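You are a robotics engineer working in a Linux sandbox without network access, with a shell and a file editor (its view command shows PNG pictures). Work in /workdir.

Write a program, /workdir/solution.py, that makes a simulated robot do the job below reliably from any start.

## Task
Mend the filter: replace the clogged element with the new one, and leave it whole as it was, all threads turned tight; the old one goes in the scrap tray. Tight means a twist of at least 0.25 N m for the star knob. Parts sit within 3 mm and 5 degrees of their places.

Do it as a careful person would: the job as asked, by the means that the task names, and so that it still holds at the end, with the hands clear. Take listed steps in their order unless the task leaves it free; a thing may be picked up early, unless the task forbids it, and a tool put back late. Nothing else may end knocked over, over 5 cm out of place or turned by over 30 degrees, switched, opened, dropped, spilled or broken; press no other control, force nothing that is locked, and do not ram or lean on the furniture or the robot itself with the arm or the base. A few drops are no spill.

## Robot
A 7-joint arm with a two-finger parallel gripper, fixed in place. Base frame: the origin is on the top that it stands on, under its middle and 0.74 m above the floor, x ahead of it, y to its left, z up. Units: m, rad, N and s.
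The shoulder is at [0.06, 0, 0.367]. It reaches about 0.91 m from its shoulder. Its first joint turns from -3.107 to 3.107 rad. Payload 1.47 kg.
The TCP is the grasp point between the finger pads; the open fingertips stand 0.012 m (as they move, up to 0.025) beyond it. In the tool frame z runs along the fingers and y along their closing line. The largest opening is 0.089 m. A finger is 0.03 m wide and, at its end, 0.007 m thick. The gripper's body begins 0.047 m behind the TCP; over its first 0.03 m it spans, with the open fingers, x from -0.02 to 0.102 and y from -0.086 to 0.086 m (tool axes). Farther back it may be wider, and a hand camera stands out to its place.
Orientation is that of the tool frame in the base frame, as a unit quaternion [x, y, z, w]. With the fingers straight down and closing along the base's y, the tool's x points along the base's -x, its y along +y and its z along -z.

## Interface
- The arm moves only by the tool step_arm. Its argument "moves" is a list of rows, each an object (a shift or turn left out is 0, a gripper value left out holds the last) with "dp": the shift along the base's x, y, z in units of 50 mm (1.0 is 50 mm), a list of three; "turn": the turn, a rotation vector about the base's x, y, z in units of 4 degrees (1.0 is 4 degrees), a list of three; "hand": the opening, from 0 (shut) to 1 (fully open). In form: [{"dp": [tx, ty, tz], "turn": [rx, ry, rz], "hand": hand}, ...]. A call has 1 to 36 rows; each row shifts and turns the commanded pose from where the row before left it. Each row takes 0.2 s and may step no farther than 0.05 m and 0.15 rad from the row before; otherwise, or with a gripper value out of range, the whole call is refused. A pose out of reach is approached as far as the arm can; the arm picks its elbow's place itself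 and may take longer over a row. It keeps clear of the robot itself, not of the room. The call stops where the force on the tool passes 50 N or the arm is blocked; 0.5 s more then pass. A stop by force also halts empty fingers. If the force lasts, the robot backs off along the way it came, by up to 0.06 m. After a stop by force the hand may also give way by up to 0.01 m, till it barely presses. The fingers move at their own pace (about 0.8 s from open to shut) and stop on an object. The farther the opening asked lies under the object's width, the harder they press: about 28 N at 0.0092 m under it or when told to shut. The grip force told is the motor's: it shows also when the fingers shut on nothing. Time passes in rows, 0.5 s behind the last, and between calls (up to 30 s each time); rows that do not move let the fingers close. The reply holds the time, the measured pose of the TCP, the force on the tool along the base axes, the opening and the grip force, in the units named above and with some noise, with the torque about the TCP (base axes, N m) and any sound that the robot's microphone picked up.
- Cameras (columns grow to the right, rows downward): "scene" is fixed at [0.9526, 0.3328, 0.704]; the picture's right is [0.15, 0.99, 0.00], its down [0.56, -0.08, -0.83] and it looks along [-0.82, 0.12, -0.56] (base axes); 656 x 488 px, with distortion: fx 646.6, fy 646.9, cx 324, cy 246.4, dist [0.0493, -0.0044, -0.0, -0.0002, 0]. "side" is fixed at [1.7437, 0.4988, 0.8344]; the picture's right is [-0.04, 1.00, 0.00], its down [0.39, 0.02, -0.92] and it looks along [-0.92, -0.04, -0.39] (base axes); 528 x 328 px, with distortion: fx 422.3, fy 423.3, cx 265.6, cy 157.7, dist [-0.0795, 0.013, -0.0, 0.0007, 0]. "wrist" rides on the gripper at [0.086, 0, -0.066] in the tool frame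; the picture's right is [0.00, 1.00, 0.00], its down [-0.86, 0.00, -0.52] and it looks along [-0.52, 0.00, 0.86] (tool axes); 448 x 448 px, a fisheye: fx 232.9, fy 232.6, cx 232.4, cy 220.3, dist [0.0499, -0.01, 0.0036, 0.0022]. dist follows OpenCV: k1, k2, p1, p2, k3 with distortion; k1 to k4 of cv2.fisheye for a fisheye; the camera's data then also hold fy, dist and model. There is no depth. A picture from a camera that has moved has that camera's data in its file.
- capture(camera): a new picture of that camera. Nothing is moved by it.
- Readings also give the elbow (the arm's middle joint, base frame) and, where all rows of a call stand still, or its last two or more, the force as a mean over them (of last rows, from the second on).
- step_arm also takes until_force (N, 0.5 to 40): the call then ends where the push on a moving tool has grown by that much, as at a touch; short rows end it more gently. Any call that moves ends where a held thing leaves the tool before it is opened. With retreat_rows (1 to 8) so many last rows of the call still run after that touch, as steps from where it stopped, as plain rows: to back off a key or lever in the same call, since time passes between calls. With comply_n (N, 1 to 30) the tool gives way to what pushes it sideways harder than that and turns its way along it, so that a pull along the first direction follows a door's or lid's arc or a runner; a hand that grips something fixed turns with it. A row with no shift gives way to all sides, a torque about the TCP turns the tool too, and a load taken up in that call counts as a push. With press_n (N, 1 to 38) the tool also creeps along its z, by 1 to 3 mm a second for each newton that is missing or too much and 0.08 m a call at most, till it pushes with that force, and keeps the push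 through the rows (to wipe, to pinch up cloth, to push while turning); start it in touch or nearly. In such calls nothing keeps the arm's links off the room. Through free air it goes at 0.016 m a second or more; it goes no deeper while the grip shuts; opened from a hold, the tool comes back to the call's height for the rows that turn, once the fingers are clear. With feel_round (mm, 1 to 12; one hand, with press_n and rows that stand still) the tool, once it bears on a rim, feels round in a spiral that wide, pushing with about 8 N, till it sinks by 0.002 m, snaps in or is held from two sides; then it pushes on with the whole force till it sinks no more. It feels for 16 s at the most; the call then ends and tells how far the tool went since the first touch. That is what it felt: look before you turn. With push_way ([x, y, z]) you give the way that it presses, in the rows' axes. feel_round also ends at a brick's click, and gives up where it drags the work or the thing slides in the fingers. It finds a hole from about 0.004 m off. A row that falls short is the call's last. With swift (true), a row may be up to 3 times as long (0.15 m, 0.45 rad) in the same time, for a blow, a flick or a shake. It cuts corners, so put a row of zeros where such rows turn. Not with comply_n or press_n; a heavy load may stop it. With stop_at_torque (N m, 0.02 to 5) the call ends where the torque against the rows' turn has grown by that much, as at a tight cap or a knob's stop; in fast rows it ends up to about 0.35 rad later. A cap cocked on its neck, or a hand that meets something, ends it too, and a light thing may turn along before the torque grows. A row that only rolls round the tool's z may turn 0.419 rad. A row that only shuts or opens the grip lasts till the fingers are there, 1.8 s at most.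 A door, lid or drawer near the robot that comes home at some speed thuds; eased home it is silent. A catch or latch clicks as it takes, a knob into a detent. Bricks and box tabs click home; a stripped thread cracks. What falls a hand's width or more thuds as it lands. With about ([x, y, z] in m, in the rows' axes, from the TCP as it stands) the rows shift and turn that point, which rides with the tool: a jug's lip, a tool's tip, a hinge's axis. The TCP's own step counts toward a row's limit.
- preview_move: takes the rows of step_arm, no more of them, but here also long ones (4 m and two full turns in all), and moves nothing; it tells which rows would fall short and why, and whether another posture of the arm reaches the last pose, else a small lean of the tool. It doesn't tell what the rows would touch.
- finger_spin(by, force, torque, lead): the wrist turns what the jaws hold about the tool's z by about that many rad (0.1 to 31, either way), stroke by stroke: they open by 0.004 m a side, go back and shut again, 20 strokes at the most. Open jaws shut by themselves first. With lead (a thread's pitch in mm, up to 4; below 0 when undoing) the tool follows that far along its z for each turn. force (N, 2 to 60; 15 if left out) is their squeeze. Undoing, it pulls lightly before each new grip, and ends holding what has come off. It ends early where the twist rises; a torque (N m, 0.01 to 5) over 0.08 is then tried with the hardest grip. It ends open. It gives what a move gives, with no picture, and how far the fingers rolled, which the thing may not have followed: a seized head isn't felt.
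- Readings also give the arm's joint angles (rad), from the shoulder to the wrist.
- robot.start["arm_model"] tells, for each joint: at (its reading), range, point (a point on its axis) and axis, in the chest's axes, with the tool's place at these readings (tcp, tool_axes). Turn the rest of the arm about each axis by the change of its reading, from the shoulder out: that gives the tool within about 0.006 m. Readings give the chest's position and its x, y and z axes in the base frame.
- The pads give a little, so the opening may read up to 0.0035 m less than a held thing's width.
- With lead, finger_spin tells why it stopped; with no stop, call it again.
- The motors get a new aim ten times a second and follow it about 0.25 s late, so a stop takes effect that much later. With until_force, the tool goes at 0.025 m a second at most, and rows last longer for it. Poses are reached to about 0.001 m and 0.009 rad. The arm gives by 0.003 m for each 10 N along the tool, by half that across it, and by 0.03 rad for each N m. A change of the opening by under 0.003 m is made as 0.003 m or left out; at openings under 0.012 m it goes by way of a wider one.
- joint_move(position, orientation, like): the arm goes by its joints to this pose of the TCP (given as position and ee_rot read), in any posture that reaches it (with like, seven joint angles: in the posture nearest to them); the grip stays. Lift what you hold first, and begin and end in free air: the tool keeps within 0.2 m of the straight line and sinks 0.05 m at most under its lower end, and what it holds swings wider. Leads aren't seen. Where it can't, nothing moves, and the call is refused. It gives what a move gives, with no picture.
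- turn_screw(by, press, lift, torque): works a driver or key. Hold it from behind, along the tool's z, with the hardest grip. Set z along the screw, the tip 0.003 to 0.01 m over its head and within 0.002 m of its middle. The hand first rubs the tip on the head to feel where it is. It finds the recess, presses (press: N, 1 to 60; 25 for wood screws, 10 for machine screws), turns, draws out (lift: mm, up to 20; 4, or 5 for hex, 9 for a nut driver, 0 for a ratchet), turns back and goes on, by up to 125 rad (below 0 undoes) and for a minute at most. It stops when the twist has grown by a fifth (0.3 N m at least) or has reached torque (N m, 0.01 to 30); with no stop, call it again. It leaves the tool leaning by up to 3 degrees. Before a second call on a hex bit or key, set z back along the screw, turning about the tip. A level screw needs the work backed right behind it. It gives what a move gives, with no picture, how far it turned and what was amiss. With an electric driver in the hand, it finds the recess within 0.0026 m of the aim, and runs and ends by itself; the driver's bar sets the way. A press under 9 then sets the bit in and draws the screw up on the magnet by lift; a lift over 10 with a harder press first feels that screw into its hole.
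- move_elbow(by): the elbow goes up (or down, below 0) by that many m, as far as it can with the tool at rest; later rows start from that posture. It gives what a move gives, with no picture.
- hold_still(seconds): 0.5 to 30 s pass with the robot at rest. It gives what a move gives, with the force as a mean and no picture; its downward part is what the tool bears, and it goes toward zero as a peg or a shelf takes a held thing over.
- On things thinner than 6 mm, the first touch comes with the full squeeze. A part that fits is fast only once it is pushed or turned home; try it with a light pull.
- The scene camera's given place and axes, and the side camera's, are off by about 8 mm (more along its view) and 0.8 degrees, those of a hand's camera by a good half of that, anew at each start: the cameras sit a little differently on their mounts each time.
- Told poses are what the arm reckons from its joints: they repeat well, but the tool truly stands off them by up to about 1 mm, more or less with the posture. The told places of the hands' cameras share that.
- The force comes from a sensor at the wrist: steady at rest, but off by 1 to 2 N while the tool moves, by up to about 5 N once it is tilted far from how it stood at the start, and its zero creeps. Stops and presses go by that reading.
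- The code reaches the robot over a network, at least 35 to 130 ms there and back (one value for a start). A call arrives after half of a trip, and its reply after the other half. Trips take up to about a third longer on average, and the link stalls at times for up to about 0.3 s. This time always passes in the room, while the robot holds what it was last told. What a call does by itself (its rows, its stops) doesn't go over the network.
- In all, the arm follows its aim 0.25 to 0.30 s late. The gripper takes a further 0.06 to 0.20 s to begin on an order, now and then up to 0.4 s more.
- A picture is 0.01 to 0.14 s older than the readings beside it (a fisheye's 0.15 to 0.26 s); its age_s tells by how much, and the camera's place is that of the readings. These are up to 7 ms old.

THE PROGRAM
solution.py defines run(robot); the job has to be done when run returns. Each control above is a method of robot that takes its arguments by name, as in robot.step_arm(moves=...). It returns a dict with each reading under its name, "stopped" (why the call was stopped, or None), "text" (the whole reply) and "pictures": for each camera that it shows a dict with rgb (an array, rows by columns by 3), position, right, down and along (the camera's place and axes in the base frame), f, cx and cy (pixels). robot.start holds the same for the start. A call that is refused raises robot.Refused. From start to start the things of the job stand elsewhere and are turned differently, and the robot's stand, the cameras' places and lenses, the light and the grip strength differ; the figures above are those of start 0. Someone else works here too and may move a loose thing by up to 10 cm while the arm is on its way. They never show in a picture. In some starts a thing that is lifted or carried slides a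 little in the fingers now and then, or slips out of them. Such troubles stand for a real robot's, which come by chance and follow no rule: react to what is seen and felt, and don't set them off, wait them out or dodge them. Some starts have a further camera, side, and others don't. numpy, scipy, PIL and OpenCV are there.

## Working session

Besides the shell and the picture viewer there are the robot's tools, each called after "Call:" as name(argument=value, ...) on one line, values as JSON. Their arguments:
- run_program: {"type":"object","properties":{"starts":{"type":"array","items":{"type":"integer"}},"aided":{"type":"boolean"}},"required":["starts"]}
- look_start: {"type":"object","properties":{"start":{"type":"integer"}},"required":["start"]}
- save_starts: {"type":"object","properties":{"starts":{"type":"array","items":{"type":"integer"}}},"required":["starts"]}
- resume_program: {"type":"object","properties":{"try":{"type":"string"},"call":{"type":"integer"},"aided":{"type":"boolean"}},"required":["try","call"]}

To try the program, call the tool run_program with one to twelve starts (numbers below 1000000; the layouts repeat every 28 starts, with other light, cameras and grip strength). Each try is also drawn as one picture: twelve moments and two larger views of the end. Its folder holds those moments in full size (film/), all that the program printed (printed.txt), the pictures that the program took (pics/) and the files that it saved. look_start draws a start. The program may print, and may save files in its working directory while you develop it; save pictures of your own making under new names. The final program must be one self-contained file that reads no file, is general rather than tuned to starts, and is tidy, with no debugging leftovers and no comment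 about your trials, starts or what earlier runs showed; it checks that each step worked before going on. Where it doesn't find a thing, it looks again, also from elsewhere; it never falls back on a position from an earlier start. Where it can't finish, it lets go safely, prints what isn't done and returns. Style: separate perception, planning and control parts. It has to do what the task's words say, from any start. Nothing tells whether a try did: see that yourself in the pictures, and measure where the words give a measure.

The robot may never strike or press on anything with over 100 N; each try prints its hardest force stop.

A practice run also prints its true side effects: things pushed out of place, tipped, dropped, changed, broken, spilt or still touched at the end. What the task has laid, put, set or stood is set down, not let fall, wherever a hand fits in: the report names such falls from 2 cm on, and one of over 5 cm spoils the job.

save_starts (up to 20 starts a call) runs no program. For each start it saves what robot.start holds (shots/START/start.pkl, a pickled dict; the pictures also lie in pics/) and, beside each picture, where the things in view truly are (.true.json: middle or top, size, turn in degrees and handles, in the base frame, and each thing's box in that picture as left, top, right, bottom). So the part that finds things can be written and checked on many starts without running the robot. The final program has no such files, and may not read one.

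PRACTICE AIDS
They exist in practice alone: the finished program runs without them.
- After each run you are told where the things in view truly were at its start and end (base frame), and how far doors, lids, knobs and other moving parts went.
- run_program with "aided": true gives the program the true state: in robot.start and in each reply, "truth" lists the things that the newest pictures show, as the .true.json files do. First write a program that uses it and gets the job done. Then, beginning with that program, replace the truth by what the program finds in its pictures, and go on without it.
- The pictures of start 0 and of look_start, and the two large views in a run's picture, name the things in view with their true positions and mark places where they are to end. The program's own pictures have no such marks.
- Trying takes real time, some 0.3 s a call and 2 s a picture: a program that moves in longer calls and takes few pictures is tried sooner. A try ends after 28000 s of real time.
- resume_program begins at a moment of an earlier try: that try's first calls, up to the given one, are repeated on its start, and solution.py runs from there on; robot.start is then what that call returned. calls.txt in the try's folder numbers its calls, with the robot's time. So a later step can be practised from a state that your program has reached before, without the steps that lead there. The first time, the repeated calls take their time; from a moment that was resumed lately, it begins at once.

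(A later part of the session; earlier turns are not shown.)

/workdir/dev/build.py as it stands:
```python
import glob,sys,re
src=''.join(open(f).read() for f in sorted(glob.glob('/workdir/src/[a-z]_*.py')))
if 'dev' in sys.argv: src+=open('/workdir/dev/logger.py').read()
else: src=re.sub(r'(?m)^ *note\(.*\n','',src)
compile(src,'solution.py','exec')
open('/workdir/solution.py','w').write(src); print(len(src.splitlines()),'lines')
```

```bash
cd /workdir && python3 dev/build.py && md5sum solution.py && wc -l solution.py src/*
```

```text
1711 lines
573e308a4e76b6d599a037f22c6553a0  solution.py
  1711 solution.py
    79 src/a_head.py
   174 src/b_models.py
   234 src/c_view.py
   255 src/d_find.py
   388 src/e_plan.py
   127 src/f_arm.py
   477 src/g_job.py
  3445 total
```

```bash
cd /workdir && ls src dev runs | head -150; cat /tmp/t.py
```

```text
dev:
ax.py
ax2.py
base.py
build.py
c1.py
c2.py
c3.py
c4.py
c5.py
c6.py
c7.py
c8.py
calls.py
dr.py
ed.py
exp_drop.py
exp_prev.py
fin.py
inject.py
lk.py
lk2.py
logger.py
mc.py
mont.py
n.sh
nat.py
nat2.py
pl.py
resume.py
resume2.py
rp.py
rs.py
slides.py
sv.py
t1.py
t10.py
t11.py
t2.py
t3.py
t4.py
t5.py
t6.py
t7.py
t8.py
t9.py
tray.py

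runs:
003_start0
004_start0
005_start0
006_start0
007_start0
008_start3
009_start0
010_start11
010_start13
010_start15
010_start16
010_start22
010_start24
010_start36
010_start4
010_start42
010_start6
011_start1
011_start2
011_start5
011_start8
012_start1
012_start5
012_start8
013_start1
014_start1
014_start5
015_start5
016_start5
017_start5
018_start5
019_start56
019_start57
019_start58
019_start59
019_start60
019_start61
019_start62
019_start63
019_start64
019_start65
019_start66
019_start67
020_start68
020_start69
020_start70
020_start71
020_start72
020_start73
020_start74
020_start75
021_start76
021_start77
021_start78
021_start79
021_start80
021_start81
021_start82
021_start83
022_start106
022_start88
022_start91
022_start92
023_start112
023_start113
023_start114
023_start115
023_start116
023_start117
023_start118
023_start119
023_start120
023_start121
023_start122
023_start123
024_start113
025_start113
026_start130
026_start131
026_start132
026_start133
026_start134
026_start135
026_start136
026_start137
026_start138
026_start139
027_start0
028_start140
028_start141
028_start142
028_start143
028_start144
028_start145
028_start146
028_start147
029_start148
029_start149
029_start150
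029_start151
029_start152
import sys; sys.argv=['x']
exec(open('/workdir/dev/fin.py').read())
d='/workdir/runs/044_start233'; F=sorted(glob.glob(d+'/pics/*_wrist.png'))
def wview(f,e=np.zeros(6)):
    p=json.load(open(f[:-4]+'.json')); p['rgb']=cv2.imread(f)[...,::-1]
    v=View(p,Pose(np.array([0.086,0,-0.066]),np.array([[0,1,0],[-0.857,0,-0.515],[-0.515,0,0.857]]).T),FULL_GAP); v.camera=v.mounted(e); return v
V=[wview(f) for f in F[1:9]]; e,k,sh=calibrate(V,axis_of(d)); ch=BenchMap(V[:4],k.p); b=Bench(find_base(V[:4],at(k.p,0)),ch,ch.leaflet())
for i in (-12,-8,-4):
    W=[wview(f,e) for f in F[i:][:4]]; pose=find_part(NEW,W,np.array([0.278,-0.829,0]),0.08,b)
    print(pose.p.round(4),'r %.4f'%np.linalg.norm((pose.p-SHOULDER)[:2]),[(l,round(1e3*spare_reach(t:=grip_pose(NEW,pose,azimuth(pose.p),np.radians(l))),1),round(pose_cost(b,t,NEW),1),round(underside(forearm_shape(t)),3),clears_bench(t,NEW),round(b.room_for(hand_shape(t,0.072)),3)) for l in (45,54)])
```

```bash
cd /workdir && cat src/a_head.py src/b_models.py
```

```text
"""Replace the clogged element of a coolant filter.

The filter is a stack on a threaded rod: element, brass cap, bowl, star knob.
The file has four parts: models of the things, perception, planning, control.
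"""
from contextlib import suppress
from dataclasses import dataclass, field, replace
from itertools import islice, product

import cv2
import numpy as np
from scipy import ndimage
from scipy.optimize import least_squares, minimize
from scipy.spatial.transform import Rotation

UP = np.array([0.0, 0.0, 1.0])


class Trouble(Exception):
    """A step could not be finished."""


def unit(v):
    return v / np.maximum(np.linalg.norm(v, axis=-1, keepdims=True), 1e-12)


def rot(vector):
    return Rotation.from_rotvec(vector).as_matrix()


def rotvec(matrix):
    return Rotation.from_matrix(matrix).as_rotvec()


def wrap(angle, period=2 * np.pi):
    return (angle + period / 2) % period - period / 2


def heading(angle):
    return np.array([np.cos(angle), np.sin(angle), 0.0])


def at(xy, z):
    return np.array([xy[0], xy[1], z], float)


@dataclass(frozen=True)
class Pose:
    """A place and axes. A part's origin is the middle of its foot, its z the bore."""
    p: np.ndarray
    R: np.ndarray = field(default_factory=lambda: np.eye(3))

    def __matmul__(self, other):
        return Pose(self.p + self.R @ other.p, self.R @ other.R)

    def inverse(self):
        return Pose(-self.R.T @ self.p, self.R.T)

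    def to_outer(self, points):
        return np.asarray(points) @ self.R.T + self.p

    def to_inner(self, points):
        return (np.asarray(points) - self.p) @ self.R

    def shifted(self, by):
        return Pose(self.p + by, self.R)

    @property
    def axis(self):
        return self.R[:, 2]

    @property
    def tilt(self):
        return float(np.arccos(np.clip(self.R[2, 2], -1, 1)))

    @property
    def yaw(self):
        return float(np.arctan2(self.R[1, 0], self.R[0, 0]))


# ---------------------------------------------------------------------------
# Models of the things
# ---------------------------------------------------------------------------

@dataclass(frozen=True, eq=False)
class Part:
    """A turned part: its outline and the edges that show on it. Models of one name are one part."""
    name: str
    colour: str
    profile: tuple          # (z, radius) from the foot to the top
    rims: tuple             # (z, radius, cue, side): circles that show as edges
    walls: tuple            # (z from, z to, radius): cylinders that show in outline
    grip_z: float           # the TCP's height above its foot in a grip from above
    pinch_z: float          # the height on it at which the pads press
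    grip_width: float
    slide: float            # how far it can slide down in the fingers and still be held
    seat_z: float           # height of its foot in the assembled filter
    rests: tuple            # tilts in which it can lie when it has fallen
    rights_itself: float    # a tilt from which it still falls back on its foot
    lobe_depth: float = 0.0
    grazing: float = 0.0    # sine of the flattest sight at which marks on its wall are sought

    def __eq__(self, other):
        return self.name == other.name

    def __hash__(self):
        return hash(self.name)

    @property
    def height(self):
        return self.profile[-1][0]

    @property
    def radius(self):
        return max(r for _, r in self.profile)

    def middle(self, pose):
        return pose.to_outer(self.height / 2 * UP)

    def lobed(self, radius, angle):
        """The radius at that angle; only the widest rings carry the six lobes."""
        depth = self.lobe_depth * (radius > 0.7 * self.radius)
        return radius - depth * (1 - np.cos(6 * angle)) / 2

    def contains(self, points, margin=0.0):
        """Which points (in the part's frame) lie deeper in it than the margin."""
        z = points[..., 2]
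        radius = np.interp(z, *zip(*self.profile))
        radius = self.lobed(radius, np.arctan2(points[..., 1], points[..., 0]))
        inside = np.hypot(points[..., 0], points[..., 1]) < radius - margin
        return inside & (z > margin) & (z < self.height - margin)

    def ring(self, z, radius, count):
        angle = np.arange(count) * 2 * np.pi / count
        r = self.lobed(np.full(count, radius), angle)
        return np.stack([r * np.cos(angle), r * np.sin(angle), np.full(count, z)], -1)

    def hull(self):
        return np.vstack([self.ring(z, radius, 12) for z, radius in self.profile])

    def gripped_at(self, pinch_z):
        return replace(self, pinch_z=pinch_z, grip_z=pinch_z + self.grip_z - self.pinch_z)

    def resting(self, tilt, turn=0.0):
        """Its pose on the bench, with its middle over the origin and its top leaning towards `turn`."""
        R = rot(turn * UP) @ rot([0, tilt, 0]) @ rot(np.pi / 6 * UP)
        return Pose(at(-R[:, 2] * self.height / 2, -(self.hull() @ R.T)[:, 2].min()), R)


KNOB = Part("star knob", "dark",
            profile=((0, 0.010), (0.0119, 0.010), (0.012, 0.020), (0.0228, 0.0202), (0.0247, 0.004)),
            rims=((0.012, 0.020, "dark", "outline"), (0.0228, 0.0202, "dark", "outline")),
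            walls=(), grip_z=0.029, pinch_z=0.017, grip_width=0.039, slide=0.015, seat_z=0.144,
            rests=(0.86, np.pi / 2, np.pi), rights_itself=0.2, lobe_depth=0.004)
ROUND_KNOB = replace(KNOB, lobe_depth=0.0, profile=tuple((z, min(r, 0.0185)) for z, r in KNOB.profile),
                     rims=tuple((z, 0.0185, cue, side) for z, _, cue, side in KNOB.rims))
KNOB_TURNS = np.radians([0, 20, 40])
BOWL = Part("filter bowl", "blue",
            profile=((0, 0.029), (0.0995, 0.029), (0.104, 0.026)),
            rims=((0.104, 0.026, "blue", "outline"), (0.0995, 0.029, "blue", "outline"),
                  (0.0594, 0.029, "dark", "below"), (0.0654, 0.029, "dark", "above"),
                  (0.104, 0.0045, "dark", "inside")),
            walls=((0.016, 0.056, 0.029), (0.069, 0.099, 0.029)),
            grip_z=0.086, pinch_z=0.080, grip_width=0.058, slide=0.032, seat_z=0.040,
            rests=(np.pi / 2, np.pi), rights_itself=0.15)
CAP = Part("brass cap", "brass",
           profile=((0, 0.019), (0.004, 0.019), (0.0041, 0.010), (0.019, 0.010)),
           rims=((0.0, 0.019, "brass", "outline"), (0.004, 0.019, "brass", "outline"),
                 (0.019, 0.010, "brass", "outline"), (0.019, 0.0046, "dark", "inside")),
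           walls=(), grip_z=0.031, pinch_z=0.013, grip_width=0.020, slide=0.010, seat_z=0.120,
           rests=(2.11, np.pi), rights_itself=0.8)
NEW = Part("new element", "grey",
           profile=((0, 0.022), (0.080, 0.022)),
           rims=((0.080, 0.022, "grey", "outline"), (0.0, 0.022, "dark", "outline"),
                 (0.080, 0.008, "dark", "inside")),
           walls=(), grip_z=0.072, pinch_z=0.064, grip_width=0.044, slide=0.026, seat_z=0.040,
           rests=(np.pi / 2,), rights_itself=0.2)
OLD = replace(NEW, name="clogged element", colour="dark",
              rims=((0.080, 0.022, "any", "outline"), (0.0, 0.022, "dark", "outline"),
                    (0.080, 0.008, "dark", "inside")),
              walls=((0.014, 0.074, 0.0215),))


def fallen_element(part):
    ends = tuple(rim for z in (0.0, 0.080) for rim in ((z, 0.022, "any", "outline"), (z, 0.008, "dark", "inside")))
    return replace(part, rims=ends, walls=((0.008, 0.074, 0.0215),))


FALLEN = {  # the edges that show on each part when it lies, and where it is gripped then
    KNOB: replace(KNOB, grip_z=0.034,
                  rims=KNOB.rims + ((0.0, 0.010, "dark", "outline"), (0.0, 0.0035, "dark", "inside"))),
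    BOWL: replace(BOWL, grazing=0.4, rims=BOWL.rims + ((0.0, 0.029, "blue", "outline"),)),
    CAP: replace(CAP, grip_z=0.019, pinch_z=0.002, grip_width=0.038),
    NEW: fallen_element(NEW),
    OLD: fallen_element(OLD)}
ELEMENTS = (NEW, OLD)

ROD_RADIUS, ROD_TOP = 0.004, 0.152
PITCH = 0.00125
BASE_RADIUS, BASE_HEIGHT = 0.038, 0.052
PLATE, PORTS = np.array([0.063, 0.048, 0.008]), np.array([0.072, 0.012, 0.038])  # half length, half width, height
TRAY_SIZE, TRAY_FLOOR = np.array([0.160, 0.130, 0.035]), 0.004
LEAFLET_SIZE = np.array([0.420, 0.193, 0.265])
LEAFLET_FACE = np.array([[-0.21, 0, 0], [0.21, 0, 0], [0.21, 0.135, 0.265], [-0.21, 0.135, 0.265]])


def flipped(part, pose):
    """The pose in which a part with like ends fills the same room the other way round."""
    return pose @ Pose(part.height * UP, np.diag([1.0, -1.0, -1.0]))


def box(xs, ys, zs):
    return np.array([[x, y, z] for x in xs for y in ys for z in zs], float)


def fingertip_reach(gap):
    """How far the fingertips stand beyond the TCP at that opening."""
    return float(np.interp(gap, [0, 0.02, 0.04, 0.06, 0.075, 0.089],
                           [0.025, 0.025, 0.0235, 0.0205, 0.017, 0.012]))


def gripper_outline(gap):
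    """Blocks (tool frame) that cover what the wrist camera sees of the gripper."""
    tip, pad = fingertip_reach(gap), gap / 2
    blocks = [box((-0.022, 0.022), (-0.07, -0.02, 0.02, 0.07), (-0.07, -0.040))]
    for side in (-1, 1):
        blocks.append(box((-0.018, 0.018), (side * (pad - 0.001), side * (pad + 0.012)), (-0.06, tip + 0.003)))
        blocks.append(box((-0.020, 0.020), (side * (pad + 0.004), side * (pad + 0.024)), (-0.06, tip - 0.02)))
        blocks.append(box((-0.020, 0.020), (side * (pad + 0.004), side * 0.09), (-0.06, tip - 0.042)))
    return blocks


def gripper_points(gap):
    """Points (tool frame) on the fingers, the gripper's body and the camera."""
    tip, pad, span = fingertip_reach(gap), gap / 2, np.linspace
    points = [box((-0.02, 0, 0.02), span(-0.05, 0.05, 5), (-0.047,)),
              box((-0.04, 0.04), span(-0.05, 0.05, 5), (-0.085, -0.12)),
              box((-0.066,), (-0.025, 0, 0.025), (-0.085, -0.11, -0.14)),
              box((0.07, 0.087, 0.104), (-0.02, 0, 0.02), (-0.047, -0.075, -0.1))]
    for side in (-1, 1):
        points += [box((-0.015, 0, 0.015), (side * pad, side * (pad + 0.008)), (tip, tip - 0.015)),
                   box((-0.016, 0.016), (side * (pad + 0.018),), (tip - 0.03,)),
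                   box((-0.018, 0.018), (side * (pad + 0.025), side * (pad + 0.042)), (tip - 0.058, tip - 0.09))]
    return np.vstack(points)


def between_fingers(gap):
    """Points (tool frame) in the room that the fingertips shut on."""
    return box((-0.015, 0, 0.015), np.linspace(-gap / 2, gap / 2, 31), (fingertip_reach(gap),))


BULK = np.array([[0, 0, z, 0.052] for z in (-0.10, -0.135, -0.17, -0.205, -0.24)]
                + [[0.085, 0, -0.075, 0.028], [-0.04, 0, -0.11, 0.036]])  # balls (tool frame) that fill the hand
```

```bash
cd /workdir && cat src/e_plan.py
```

```text
# ---------------------------------------------------------------------------
# Planning
# ---------------------------------------------------------------------------

SHOULDER = np.array([0.06, 0.0, 0.367])
ARM_LENGTH, WRIST_LENGTH, WRIST_OFFSET = 0.649, 0.247, 0.076
EASY_SPARE = 0.012      # how far short of its full stretch the arm stays, where it can
FULL_GAP = 0.0888
MAX_TWIST = np.radians(152)
LEANS = np.radians([0, 12, 24, 36, 45, 54, -12, -24])
STEEP_LEANS = np.radians(np.arange(-35, 66, 5))
SURVEY_HEIGHT = 0.36


def box_distance(points, low, high):
    beyond = np.maximum(np.asarray(low) - points, points - np.asarray(high))
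    return np.linalg.norm(np.maximum(beyond, 0), axis=-1) + np.minimum(beyond.max(-1), 0)


def cylinder_distance(points, radius, height):
    flat = np.stack([np.hypot(points[..., 0], points[..., 1]), points[..., 2]], -1)
    return box_distance(flat, (-radius, 0), (radius, height))


def balls(centres, radii=0.0):
    """Rows of x, y, z and radius."""
    return np.column_stack([centres, np.broadcast_to(radii, len(centres))])


def underside(shape):
    return (shape[:, 2] - shape[:, 3]).min()


class Bench:
    """What is known of the things on the bench."""

    def __init__(self, base, chart, leaflet):
        self.base, self.chart, self.leaflet = base, chart, leaflet
        self.axis = base.p      # the foot of the rod's axis
        self.tray = None
        self.parts = {}
        self.failed_grips = []  # tool poses from which a part could not be seen or taken

    def fixed_distance(self, points):
        """The distance from each point to the filter's base and rod, the robot's stand and the leaflet."""
        local = self.base.to_inner(points)
        distances = [box_distance(local, -size * [1, 1, 0], size) for size in (PLATE + 0.004 * UP, PORTS)]
        distances += [cylinder_distance(local, BASE_RADIUS, BASE_HEIGHT), cylinder_distance(local, ROD_RADIUS, ROD_TOP),
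                      box_distance(points, (-0.25, -0.19, 0), (0.17, 0.19, 0.105))]
        if self.leaflet is not None:
            local, (width, depth, height) = self.leaflet.to_inner(points), LEAFLET_SIZE
            face = local @ [0, -0.89, 0.455]
            distances.append(np.maximum(box_distance(local, (-width / 2, 0, 0), (width / 2, depth, height)), face))
        return np.min(distances, 0)

    def tray_distance(self, points):
        """The distance from each point to the tray's walls and floor."""
        if self.tray is None:
            return np.full(points.shape[:-1], np.inf)
        local, half = self.tray.to_inner(points), TRAY_SIZE * [0.5, 0.5, 1]
        hollow = box_distance(local, -half * [1, 1, 0] + 0.004, half + [-0.004, -0.004, 1])
        return np.maximum(box_distance(local, -half * [1, 1, 0], half), -hollow)

    def distance(self, points, ignore=()):
        """The distance from each point to the nearest thing."""
        distances = [cylinder_distance(pose.to_inner(points), part.radius, part.height)
                     for part, pose in self.parts.items() if part not in ignore]
        return np.min(distances + [self.fixed_distance(points), self.tray_distance(points)], 0)

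    def room_for(self, shape, ignore=()):
        """The least distance between those balls and any thing."""
        return (self.distance(shape[:, :3], ignore) - shape[:, 3]).min()

    def hidden(self, points, eye):
        """Which points lie in or behind the fixed things, seen from the eye."""
        steps = np.linspace(0, 0.4, 40)[:, None, None] * unit(eye - points)
        return (self.fixed_distance(points + steps) < 0).any(0)

    def on_rod(self, pose):
        """Whether a part at that pose has its bore round the rod, or over it."""
        return pose.tilt < 0.35 and np.linalg.norm((pose.to_outer((ROD_TOP - pose.p[2]) * UP) - self.axis)[:2]) < 0.012

    def over_tray(self, places):
        return (np.abs(self.tray.to_inner(places)[..., :2]) < TRAY_SIZE[:2] / 2).all(-1)

    def ground(self, places, part):
        """The points under those places on which the part would rest: on the bench,
        the tray's floor, the filter's plate or what is on the rod."""
        local = self.base.to_inner(places)
        heights = PLATE[2] * (np.abs(local[..., :2]) < PLATE[:2]).all(-1)
        if self.tray is not None:
            heights = heights + TRAY_FLOOR * self.over_tray(places)
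        for other, pose in self.parts.items():
            if other != part and self.on_rod(pose):
                over = np.hypot(local[..., 0], local[..., 1]) < other.radius
                heights = np.maximum(heights, over * (pose.p[2] + other.height))
        return places * [1, 1, 0] + heights[..., None] * UP

    def in_tray(self, part):
        hull = self.parts[part].to_outer(part.hull())
        return bool(self.over_tray(hull).all() and hull[:, 2].min() < TRAY_FLOOR + 0.008)

    def stands(self, part):
        """Whether the part stands upright on the bench or in the tray."""
        pose = self.parts[part]
        return pose.tilt < 0.1 and pose.p[2] < TRAY_FLOOR + 0.002

    def room_round(self, part):
        return self.distance(self.parts[part].to_outer(part.hull()), ignore=[part]).min()

    def failures_at(self, tool, angle=np.pi):
        """How many grips have failed near that pose, turned from it by that angle at most."""
        return sum(np.linalg.norm(other.p - tool.p) < 0.02 and np.linalg.norm(rotvec(other.R.T @ tool.R)) <= angle
                   for other in self.failed_grips)

    def shift_axis(self, axis):
        """Takes a better measure of the rod's axis, for the parts on the rod too."""
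        self.parts = {part: Pose(at(axis, pose.p[2]), pose.R) if self.on_rod(pose) else pose
                      for part, pose in self.parts.items()}
        self.axis = axis

    def seat_of(self, part):
        return at(self.axis, part.seat_z)

    def tray_places(self):
        return self.tray.to_outer(box((0, -0.03, 0.03), (0, -0.015, 0.015), (TRAY_FLOOR,)))


def forearm_shape(tool):
    """Balls that fill the wrist's joints and the forearm."""
    back = unit(at(SHOULDER - tool.p, 0))
    knuckle = tool.p - WRIST_LENGTH * tool.axis + WRIST_OFFSET * unit(back - (back @ tool.axis) * tool.axis)
    return balls(knuckle + np.arange(0, 0.17, 0.04)[:, None] * unit(SHOULDER + 0.1 * UP - knuckle), 0.056)


def hand_shape(tool, gap, held=None):
    """Balls that cover the hand, the forearm and what is held, given as (part, grip), also if that has slid."""
    points = [tool.to_outer(gripper_points(gap))]
    if held is not None:
        part, grip = held
        hull = (tool @ grip).to_outer(part.hull())
        points += [hull, hull - part.slide * UP]
    return np.vstack([balls(np.vstack(points)), balls(tool.to_outer(BULK[:, :3]), BULK[:, 3]), forearm_shape(tool)])


def tool_pose(place, yaw, lean=0.0):
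    """The fingers point down, the camera stands towards `yaw`, and the fingertips lean that way."""
    return Pose(np.array(place, float), rot(yaw * UP) @ rot([0, -lean, 0]) @ np.diag([1.0, -1.0, -1.0]))


def azimuth(place):
    return float(np.arctan2(place[1], place[0] - SHOULDER[0]))


def stance(tool):
    """A tool pose as seen from the shoulder: azimuth, distance, height, wrist twist and lean."""
    yaw = np.arctan2(tool.R[0, 1], -tool.R[1, 1])
    return np.array([azimuth(tool.p), np.linalg.norm((tool.p - SHOULDER)[:2]), tool.p[2],
                     wrap(azimuth(tool.p) - yaw), np.arctan2(tool.axis @ heading(yaw), -tool.axis[2])])


def from_stance(values):
    angle, distance, height, twist, lean = values
    return tool_pose(at(SHOULDER + distance * heading(angle), height), angle - twist, lean)


def spare_reach(tool):
    """How much farther the arm could stretch at that pose."""
    offset = tool.p - WRIST_LENGTH * tool.axis - SHOULDER
    along = offset @ tool.axis
    return ARM_LENGTH - np.hypot(along, np.linalg.norm(offset - along * tool.axis) - WRIST_OFFSET)


def within_reach(tool):
    """The pose, drawn towards the robot as far as the arm's length asks."""
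    while spare_reach(tool) < EASY_SPARE:
        tool = tool.shifted(0.005 * unit(at(SHOULDER - tool.p, 0)))
    return tool


def line(start, end, step=0.045, turn=0.14):
    """The rows' poses on the straight way between two poses."""
    shift, rotation = end.p - start.p, rotvec(end.R @ start.R.T)
    count = int(max(1, np.ceil(np.linalg.norm(shift) / step), np.ceil(np.linalg.norm(rotation) / turn)))
    return [Pose(start.p + share * shift, rot(share * rotation) @ start.R) for share in np.arange(1, count + 1) / count]


def sweep(start, end):
    """The rows' poses on a way round the robot's stand that keeps the wrist within its range."""
    first, last = stance(start), stance(end)
    change = np.abs(last - first)
    count = int(np.ceil(max(np.hypot(change[0] * max(first[1], last[1]), np.hypot(change[1], change[2])) / 0.04,
                            (change[0] + change[3] + change[4]) / 0.135, 1)))
    poses = [start] + [from_stance(first + share * (last - first)) for share in np.arange(1, count) / count] + [end]
    return [pose for a, b in zip(poses, poses[1:]) for pose in line(a, b)]


def route(bench, start, end, gap, held=None):
    """Rows' poses from start to end: up, across at the lowest height that clears everything, and down."""
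    lowest, room = max(start.p[2], end.p[2]), 0.006
    if np.linalg.norm((end.p - start.p)[:2]) > 0.04:
        below = max(pose.p[2] - underside(hand_shape(pose, gap, held)) for pose in (start, end))
        tallest = NEW.height if held and held[0] == BOWL else BOWL.height
        lowest, room = below + tallest + 0.006, 0.012  # over anything that may have been moved
    for height in np.arange(lowest, max(lowest, 0.43) + 0.001, 0.008):
        up, over = (within_reach(Pose(at(pose.p, max(height, pose.p[2])), pose.R)) for pose in (start, end))
        across = sweep(up, over)
        shape = np.vstack([hand_shape(pose, gap, held) for pose in across])
        if min(bench.room_for(shape), underside(shape)) > room:
            return line(start, up) + across + line(over, end)
    raise Trouble("there is no clear way for the arm")


def opening_for(part):
    return min(FULL_GAP, part.grip_width + 0.028)


def grip_pose(part, pose, yaw, lean, roll=0.0):
    """The tool's pose for a grip with that yaw, lean and roll round the part, clear of what the part rests on."""
    tool = Pose(pose.to_outer(part.pinch_z * UP), rot(roll * pose.axis) @ tool_pose(pose.p, yaw, lean).R)
    tool = tool.shifted((part.pinch_z - part.grip_z) * tool.axis)
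    pad = part.grip_width / 2 + 0.008
    tips = tool.to_outer(box((-0.015, 0.015), (-pad, pad), (fingertip_reach(part.grip_width),)))
    return tool.shifted(max(0.0, pose.to_outer(part.hull())[:, 2].min() + 0.003 - tips[:, 2].min()) * UP)


def clears_bench(tool, part):
    """Whether the hand, holding the part, stays off the bench top."""
    points = gripper_points(part.grip_width)
    return bool((tool.to_outer(points)[:, 2] > np.where(points[:, 2] > -0.02, 0.0015, 0.007)).all())


def pose_cost(bench, tool, part, shut=False):
    """How awkward it is to come down on the part to that pose; infinite where it can't be done."""
    gap = 0.0 if shut else opening_for(part)
    _, distance, _, twist, lean = stance(tool)
    cramped = distance - WRIST_LENGTH * np.sin(lean) * np.cos(twist) < 0.2 or underside(forearm_shape(tool)) < 0.02
    spare = min(spare_reach(tool), spare_reach(tool.shifted(0.10 * UP)))
    if abs(twist) > MAX_TWIST or cramped or spare < 0.002 or not clears_bench(tool, part):
        return np.inf
    shape = hand_shape(tool, gap)
    room = bench.room_for(np.vstack([shape, shape + [0, 0, 0.03, 0]]), ignore=[part])
    if room < 0.002 or bench.tray_distance(tool.to_outer(between_fingers(gap))).min() < 0:
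        return np.inf
    risk = 4 * (1 - min(room, 0.03) / 0.03) ** 2 + 3 * bench.failures_at(tool, 0.7) + 20 * (spare < EASY_SPARE)
    return 0.3 * abs(twist) + 4 * abs(lean) + risk


def setting_pose(part, grip, place, yaw, tilt=0.0):
    """The tool's pose, with that yaw, in which a part held so rests on the place with that tilt."""
    upright, by_ends = np.arctan2(grip.axis[0], -grip.axis[2]), abs(grip.axis[1]) > 0.9
    R = tool_pose(place, yaw, 0.0 if by_ends else upright - np.sign(upright) * tilt).R
    lowest = (grip.to_outer(part.hull()) @ R.T)[:, 2].min()
    return Pose(place - at(R @ part.middle(grip), lowest), R)


def foot_heading(pose):
    return np.arctan2(-pose.axis[1], -pose.axis[0])


def best_setting(bench, part, grip, places, tilt=0.0):
    """The cost and the tool's pose of the best way to set a held part down at the first of the places,
    or else at another. A part that is laid down has to be handy for the next grip."""
    def cost(tool):
        total, pose = pose_cost(bench, tool, part), tool @ grip
        if tilt > part.rights_itself and np.isfinite(total):
            if bench.distance(pose.to_outer(part.hull())).min() < 0.02:
                return np.inf
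            total += pose_cost(bench, grip_pose(part, pose, foot_heading(pose), min(0.6 * tilt, 0.95)), part)
        return total

    options = []
    for place, twist in product(places, np.arange(-5, 6) * np.pi / 6):
        tool = setting_pose(part, grip, place, azimuth(place) + twist, tilt)
        options.append((cost(tool) + 20 * np.linalg.norm(place - places[0]), tool))
    return min(options, key=lambda item: item[0])


def grip_yaws(part, pose):
    """Yaws for a grip on a part that stands on one of its ends; the knob is taken across its flats."""
    if part.lobe_depth:
        return pose.yaw + np.pi / 12 + np.arange(12) * np.pi / 6
    return azimuth(pose.p) + np.arange(24) * np.pi / 12


def best_grip(bench, part, pose, goals=()):
    """The tool's pose for the best grip on a standing part that is to go to one of the goals."""
    options = []
    for lean in LEANS:
        tools = [grip_pose(part, pose, yaw, lean) for yaw in grip_yaws(part, pose)]
        onward = best_setting(bench, part, tools[0].inverse() @ pose, goals)[0] if len(goals) else 0.0
        options += [(min(onward, 50) + pose_cost(bench, tool, part), tool) for tool in tools]
    cost, tool = min(options, key=lambda item: item[0])
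    if not np.isfinite(cost):
        raise Trouble(f"the hand finds no room to take the {part.name}")
    return tool


def least_tilt(part, grip):
    """The least tilt at which a part held so can be let go on the bench, and the tool's lean there; or None."""
    for tilt in (0.0, part.rights_itself) + part.rests:
        tool = setting_pose(part, grip, np.zeros(3), 0.0, tilt)
        lean = stance(tool)[4]
        if abs(lean) < STEEP_LEANS[-1] + 0.03 and clears_bench(tool, part):
            return tilt, lean
    return None


def ranked(options):
    """Of options given as (cost, ...), those that can be done, cheapest first and without their costs."""
    return [option[1:] for option in sorted(options, key=lambda item: item[0]) if np.isfinite(option[0])]


def turning_grips(bench, part, lying):
    """Grips on a fallen part, best first, as (tool pose, the part as gripped, its pose, the tilt to set it down with).
    The hand leans one way to take it and the other way to set it down, which turns it towards upright."""
    tall, on_end = part.height > 0.05, abs(lying.axis[2]) > 0.97
    pinches = np.linspace(part.pinch_z, part.height - part.pinch_z, 5) if tall else [part.pinch_z]
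    spare = (opening_for(part) - part.grip_width) / 2
    variants = [(0, 0), (0, -spare), (0, spare)]           # off centre, a finger gets in beside a wall
    variants += [(-0.3, 0), (0.3, 0)] * (tall and not on_end)  # rolled round the part, the hand reaches farther
    options = []
    for pose, pinch in product([lying] + [flipped(part, lying)] * (part in ELEMENTS), pinches):
        gripped = part.gripped_at(pinch)
        for yaw, lean in product(grip_yaws(part, pose) if on_end else foot_heading(pose) + [0, np.pi], STEEP_LEANS):
            grip = grip_pose(gripped, pose, yaw, lean).inverse() @ pose
            setting = grip.to_outer(part.hull())[:, 2].min() > -0.044 and least_tilt(part, grip)
            if setting:
                tilt, last_lean = setting
                for roll, aside in variants:
                    tool = grip_pose(gripped, pose, yaw, lean, roll)
                    tool = tool.shifted(aside * tool.R[:, 1])
                    cost = 12 * tilt + 4 * abs(last_lean) + lean ** 2 + last_lean ** 2 + 3 * bool(roll or aside)
                    options.append((cost + pose_cost(bench, tool, part), tool, gripped, pose, tilt))
    return ranked(options)


def end_grips(bench, part, lying):
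    """Grips on a lying element by its two ends, to lay it down in a better place; given like turning grips."""
    gripped = replace(part.gripped_at(part.height / 2), grip_width=part.height)
    yaws = foot_heading(lying) + np.array([-1, 1]) * np.pi / 2
    tools = [grip_pose(gripped, lying, yaw, lean) for yaw, lean in product(yaws, STEEP_LEANS)]
    return ranked([(pose_cost(bench, tool, gripped), tool, gripped, lying, np.pi / 2) for tool in tools])


def drags(bench, part, lying):
    """Ways to draw a fallen part into the open, best first, as (pose of the shut fingers on top of it, shift)."""
    hull = lying.to_outer(part.hull())
    top = at(part.middle(lying), hull[:, 2].max() + fingertip_reach(0))
    options = []
    for yaw, sign, behind in product(foot_heading(lying) + np.arange(4) * np.pi / 2, (-1, 1), (0.01, 0)):
        way = sign * heading(yaw)
        tool, shift = tool_pose(top - behind * way, yaw), 0.045 * way
        cost = max(pose_cost(bench, end, part, shut=True) for end in (tool, tool.shifted(shift))) - 200 * behind
        options.append((cost - 1000 * bench.distance(hull + shift / 2, ignore=[part]).min(), tool, shift))
    return ranked(options)


def free_spots(bench, part, near):
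    """Places on bare bench for the part, best first: near that point, in easy reach and apart from everything."""
    places, room = bench.chart.points[::2, ::2].reshape(-1, 3), bench.chart.room[::2, ::2].reshape(-1)
    places, room = places[room > 0.03], room[room > 0.03]
    room = np.minimum(room, bench.distance(places + 0.01 * UP, ignore=[part]))
    distance = np.linalg.norm((places - SHOULDER)[:, :2], axis=1)
    costs = np.linalg.norm((places - near)[:, :2], axis=1) + 3 * np.maximum(0.095 - room, 0)
    costs += 2 * np.maximum(np.abs(distance - 0.5) - 0.09, 0)
    costs[(room < part.radius + 0.015) | (distance < 0.3) | (distance > 0.69)] = np.inf
    while np.isfinite(costs.min()):
        place = places[costs.argmin()]
        costs[np.linalg.norm(places - place, axis=1) < 0.05] = np.inf
        yield place


def outlook_over(point):
    """The place high over the bench, in easy reach, from which to look round that point."""
    distance = np.clip(np.linalg.norm((point - SHOULDER)[:2]), 0.3, 0.62)
    return from_stance([azimuth(point), distance, SURVEY_HEIGHT - 0.03, 0, 0]).p


def outlook_places(bench, near):
    """Places from which to look round: over that point first, then round it."""
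    around = [near + 0.22 * heading(azimuth(near) + turn) for turn in np.radians([90, -90, 180, 0])]
    places = []
    for place in map(outlook_over, [near] + around + [bench.axis]):
        if all(np.linalg.norm(place - other) > 0.1 for other in places):
            places.append(place)
    return places
```

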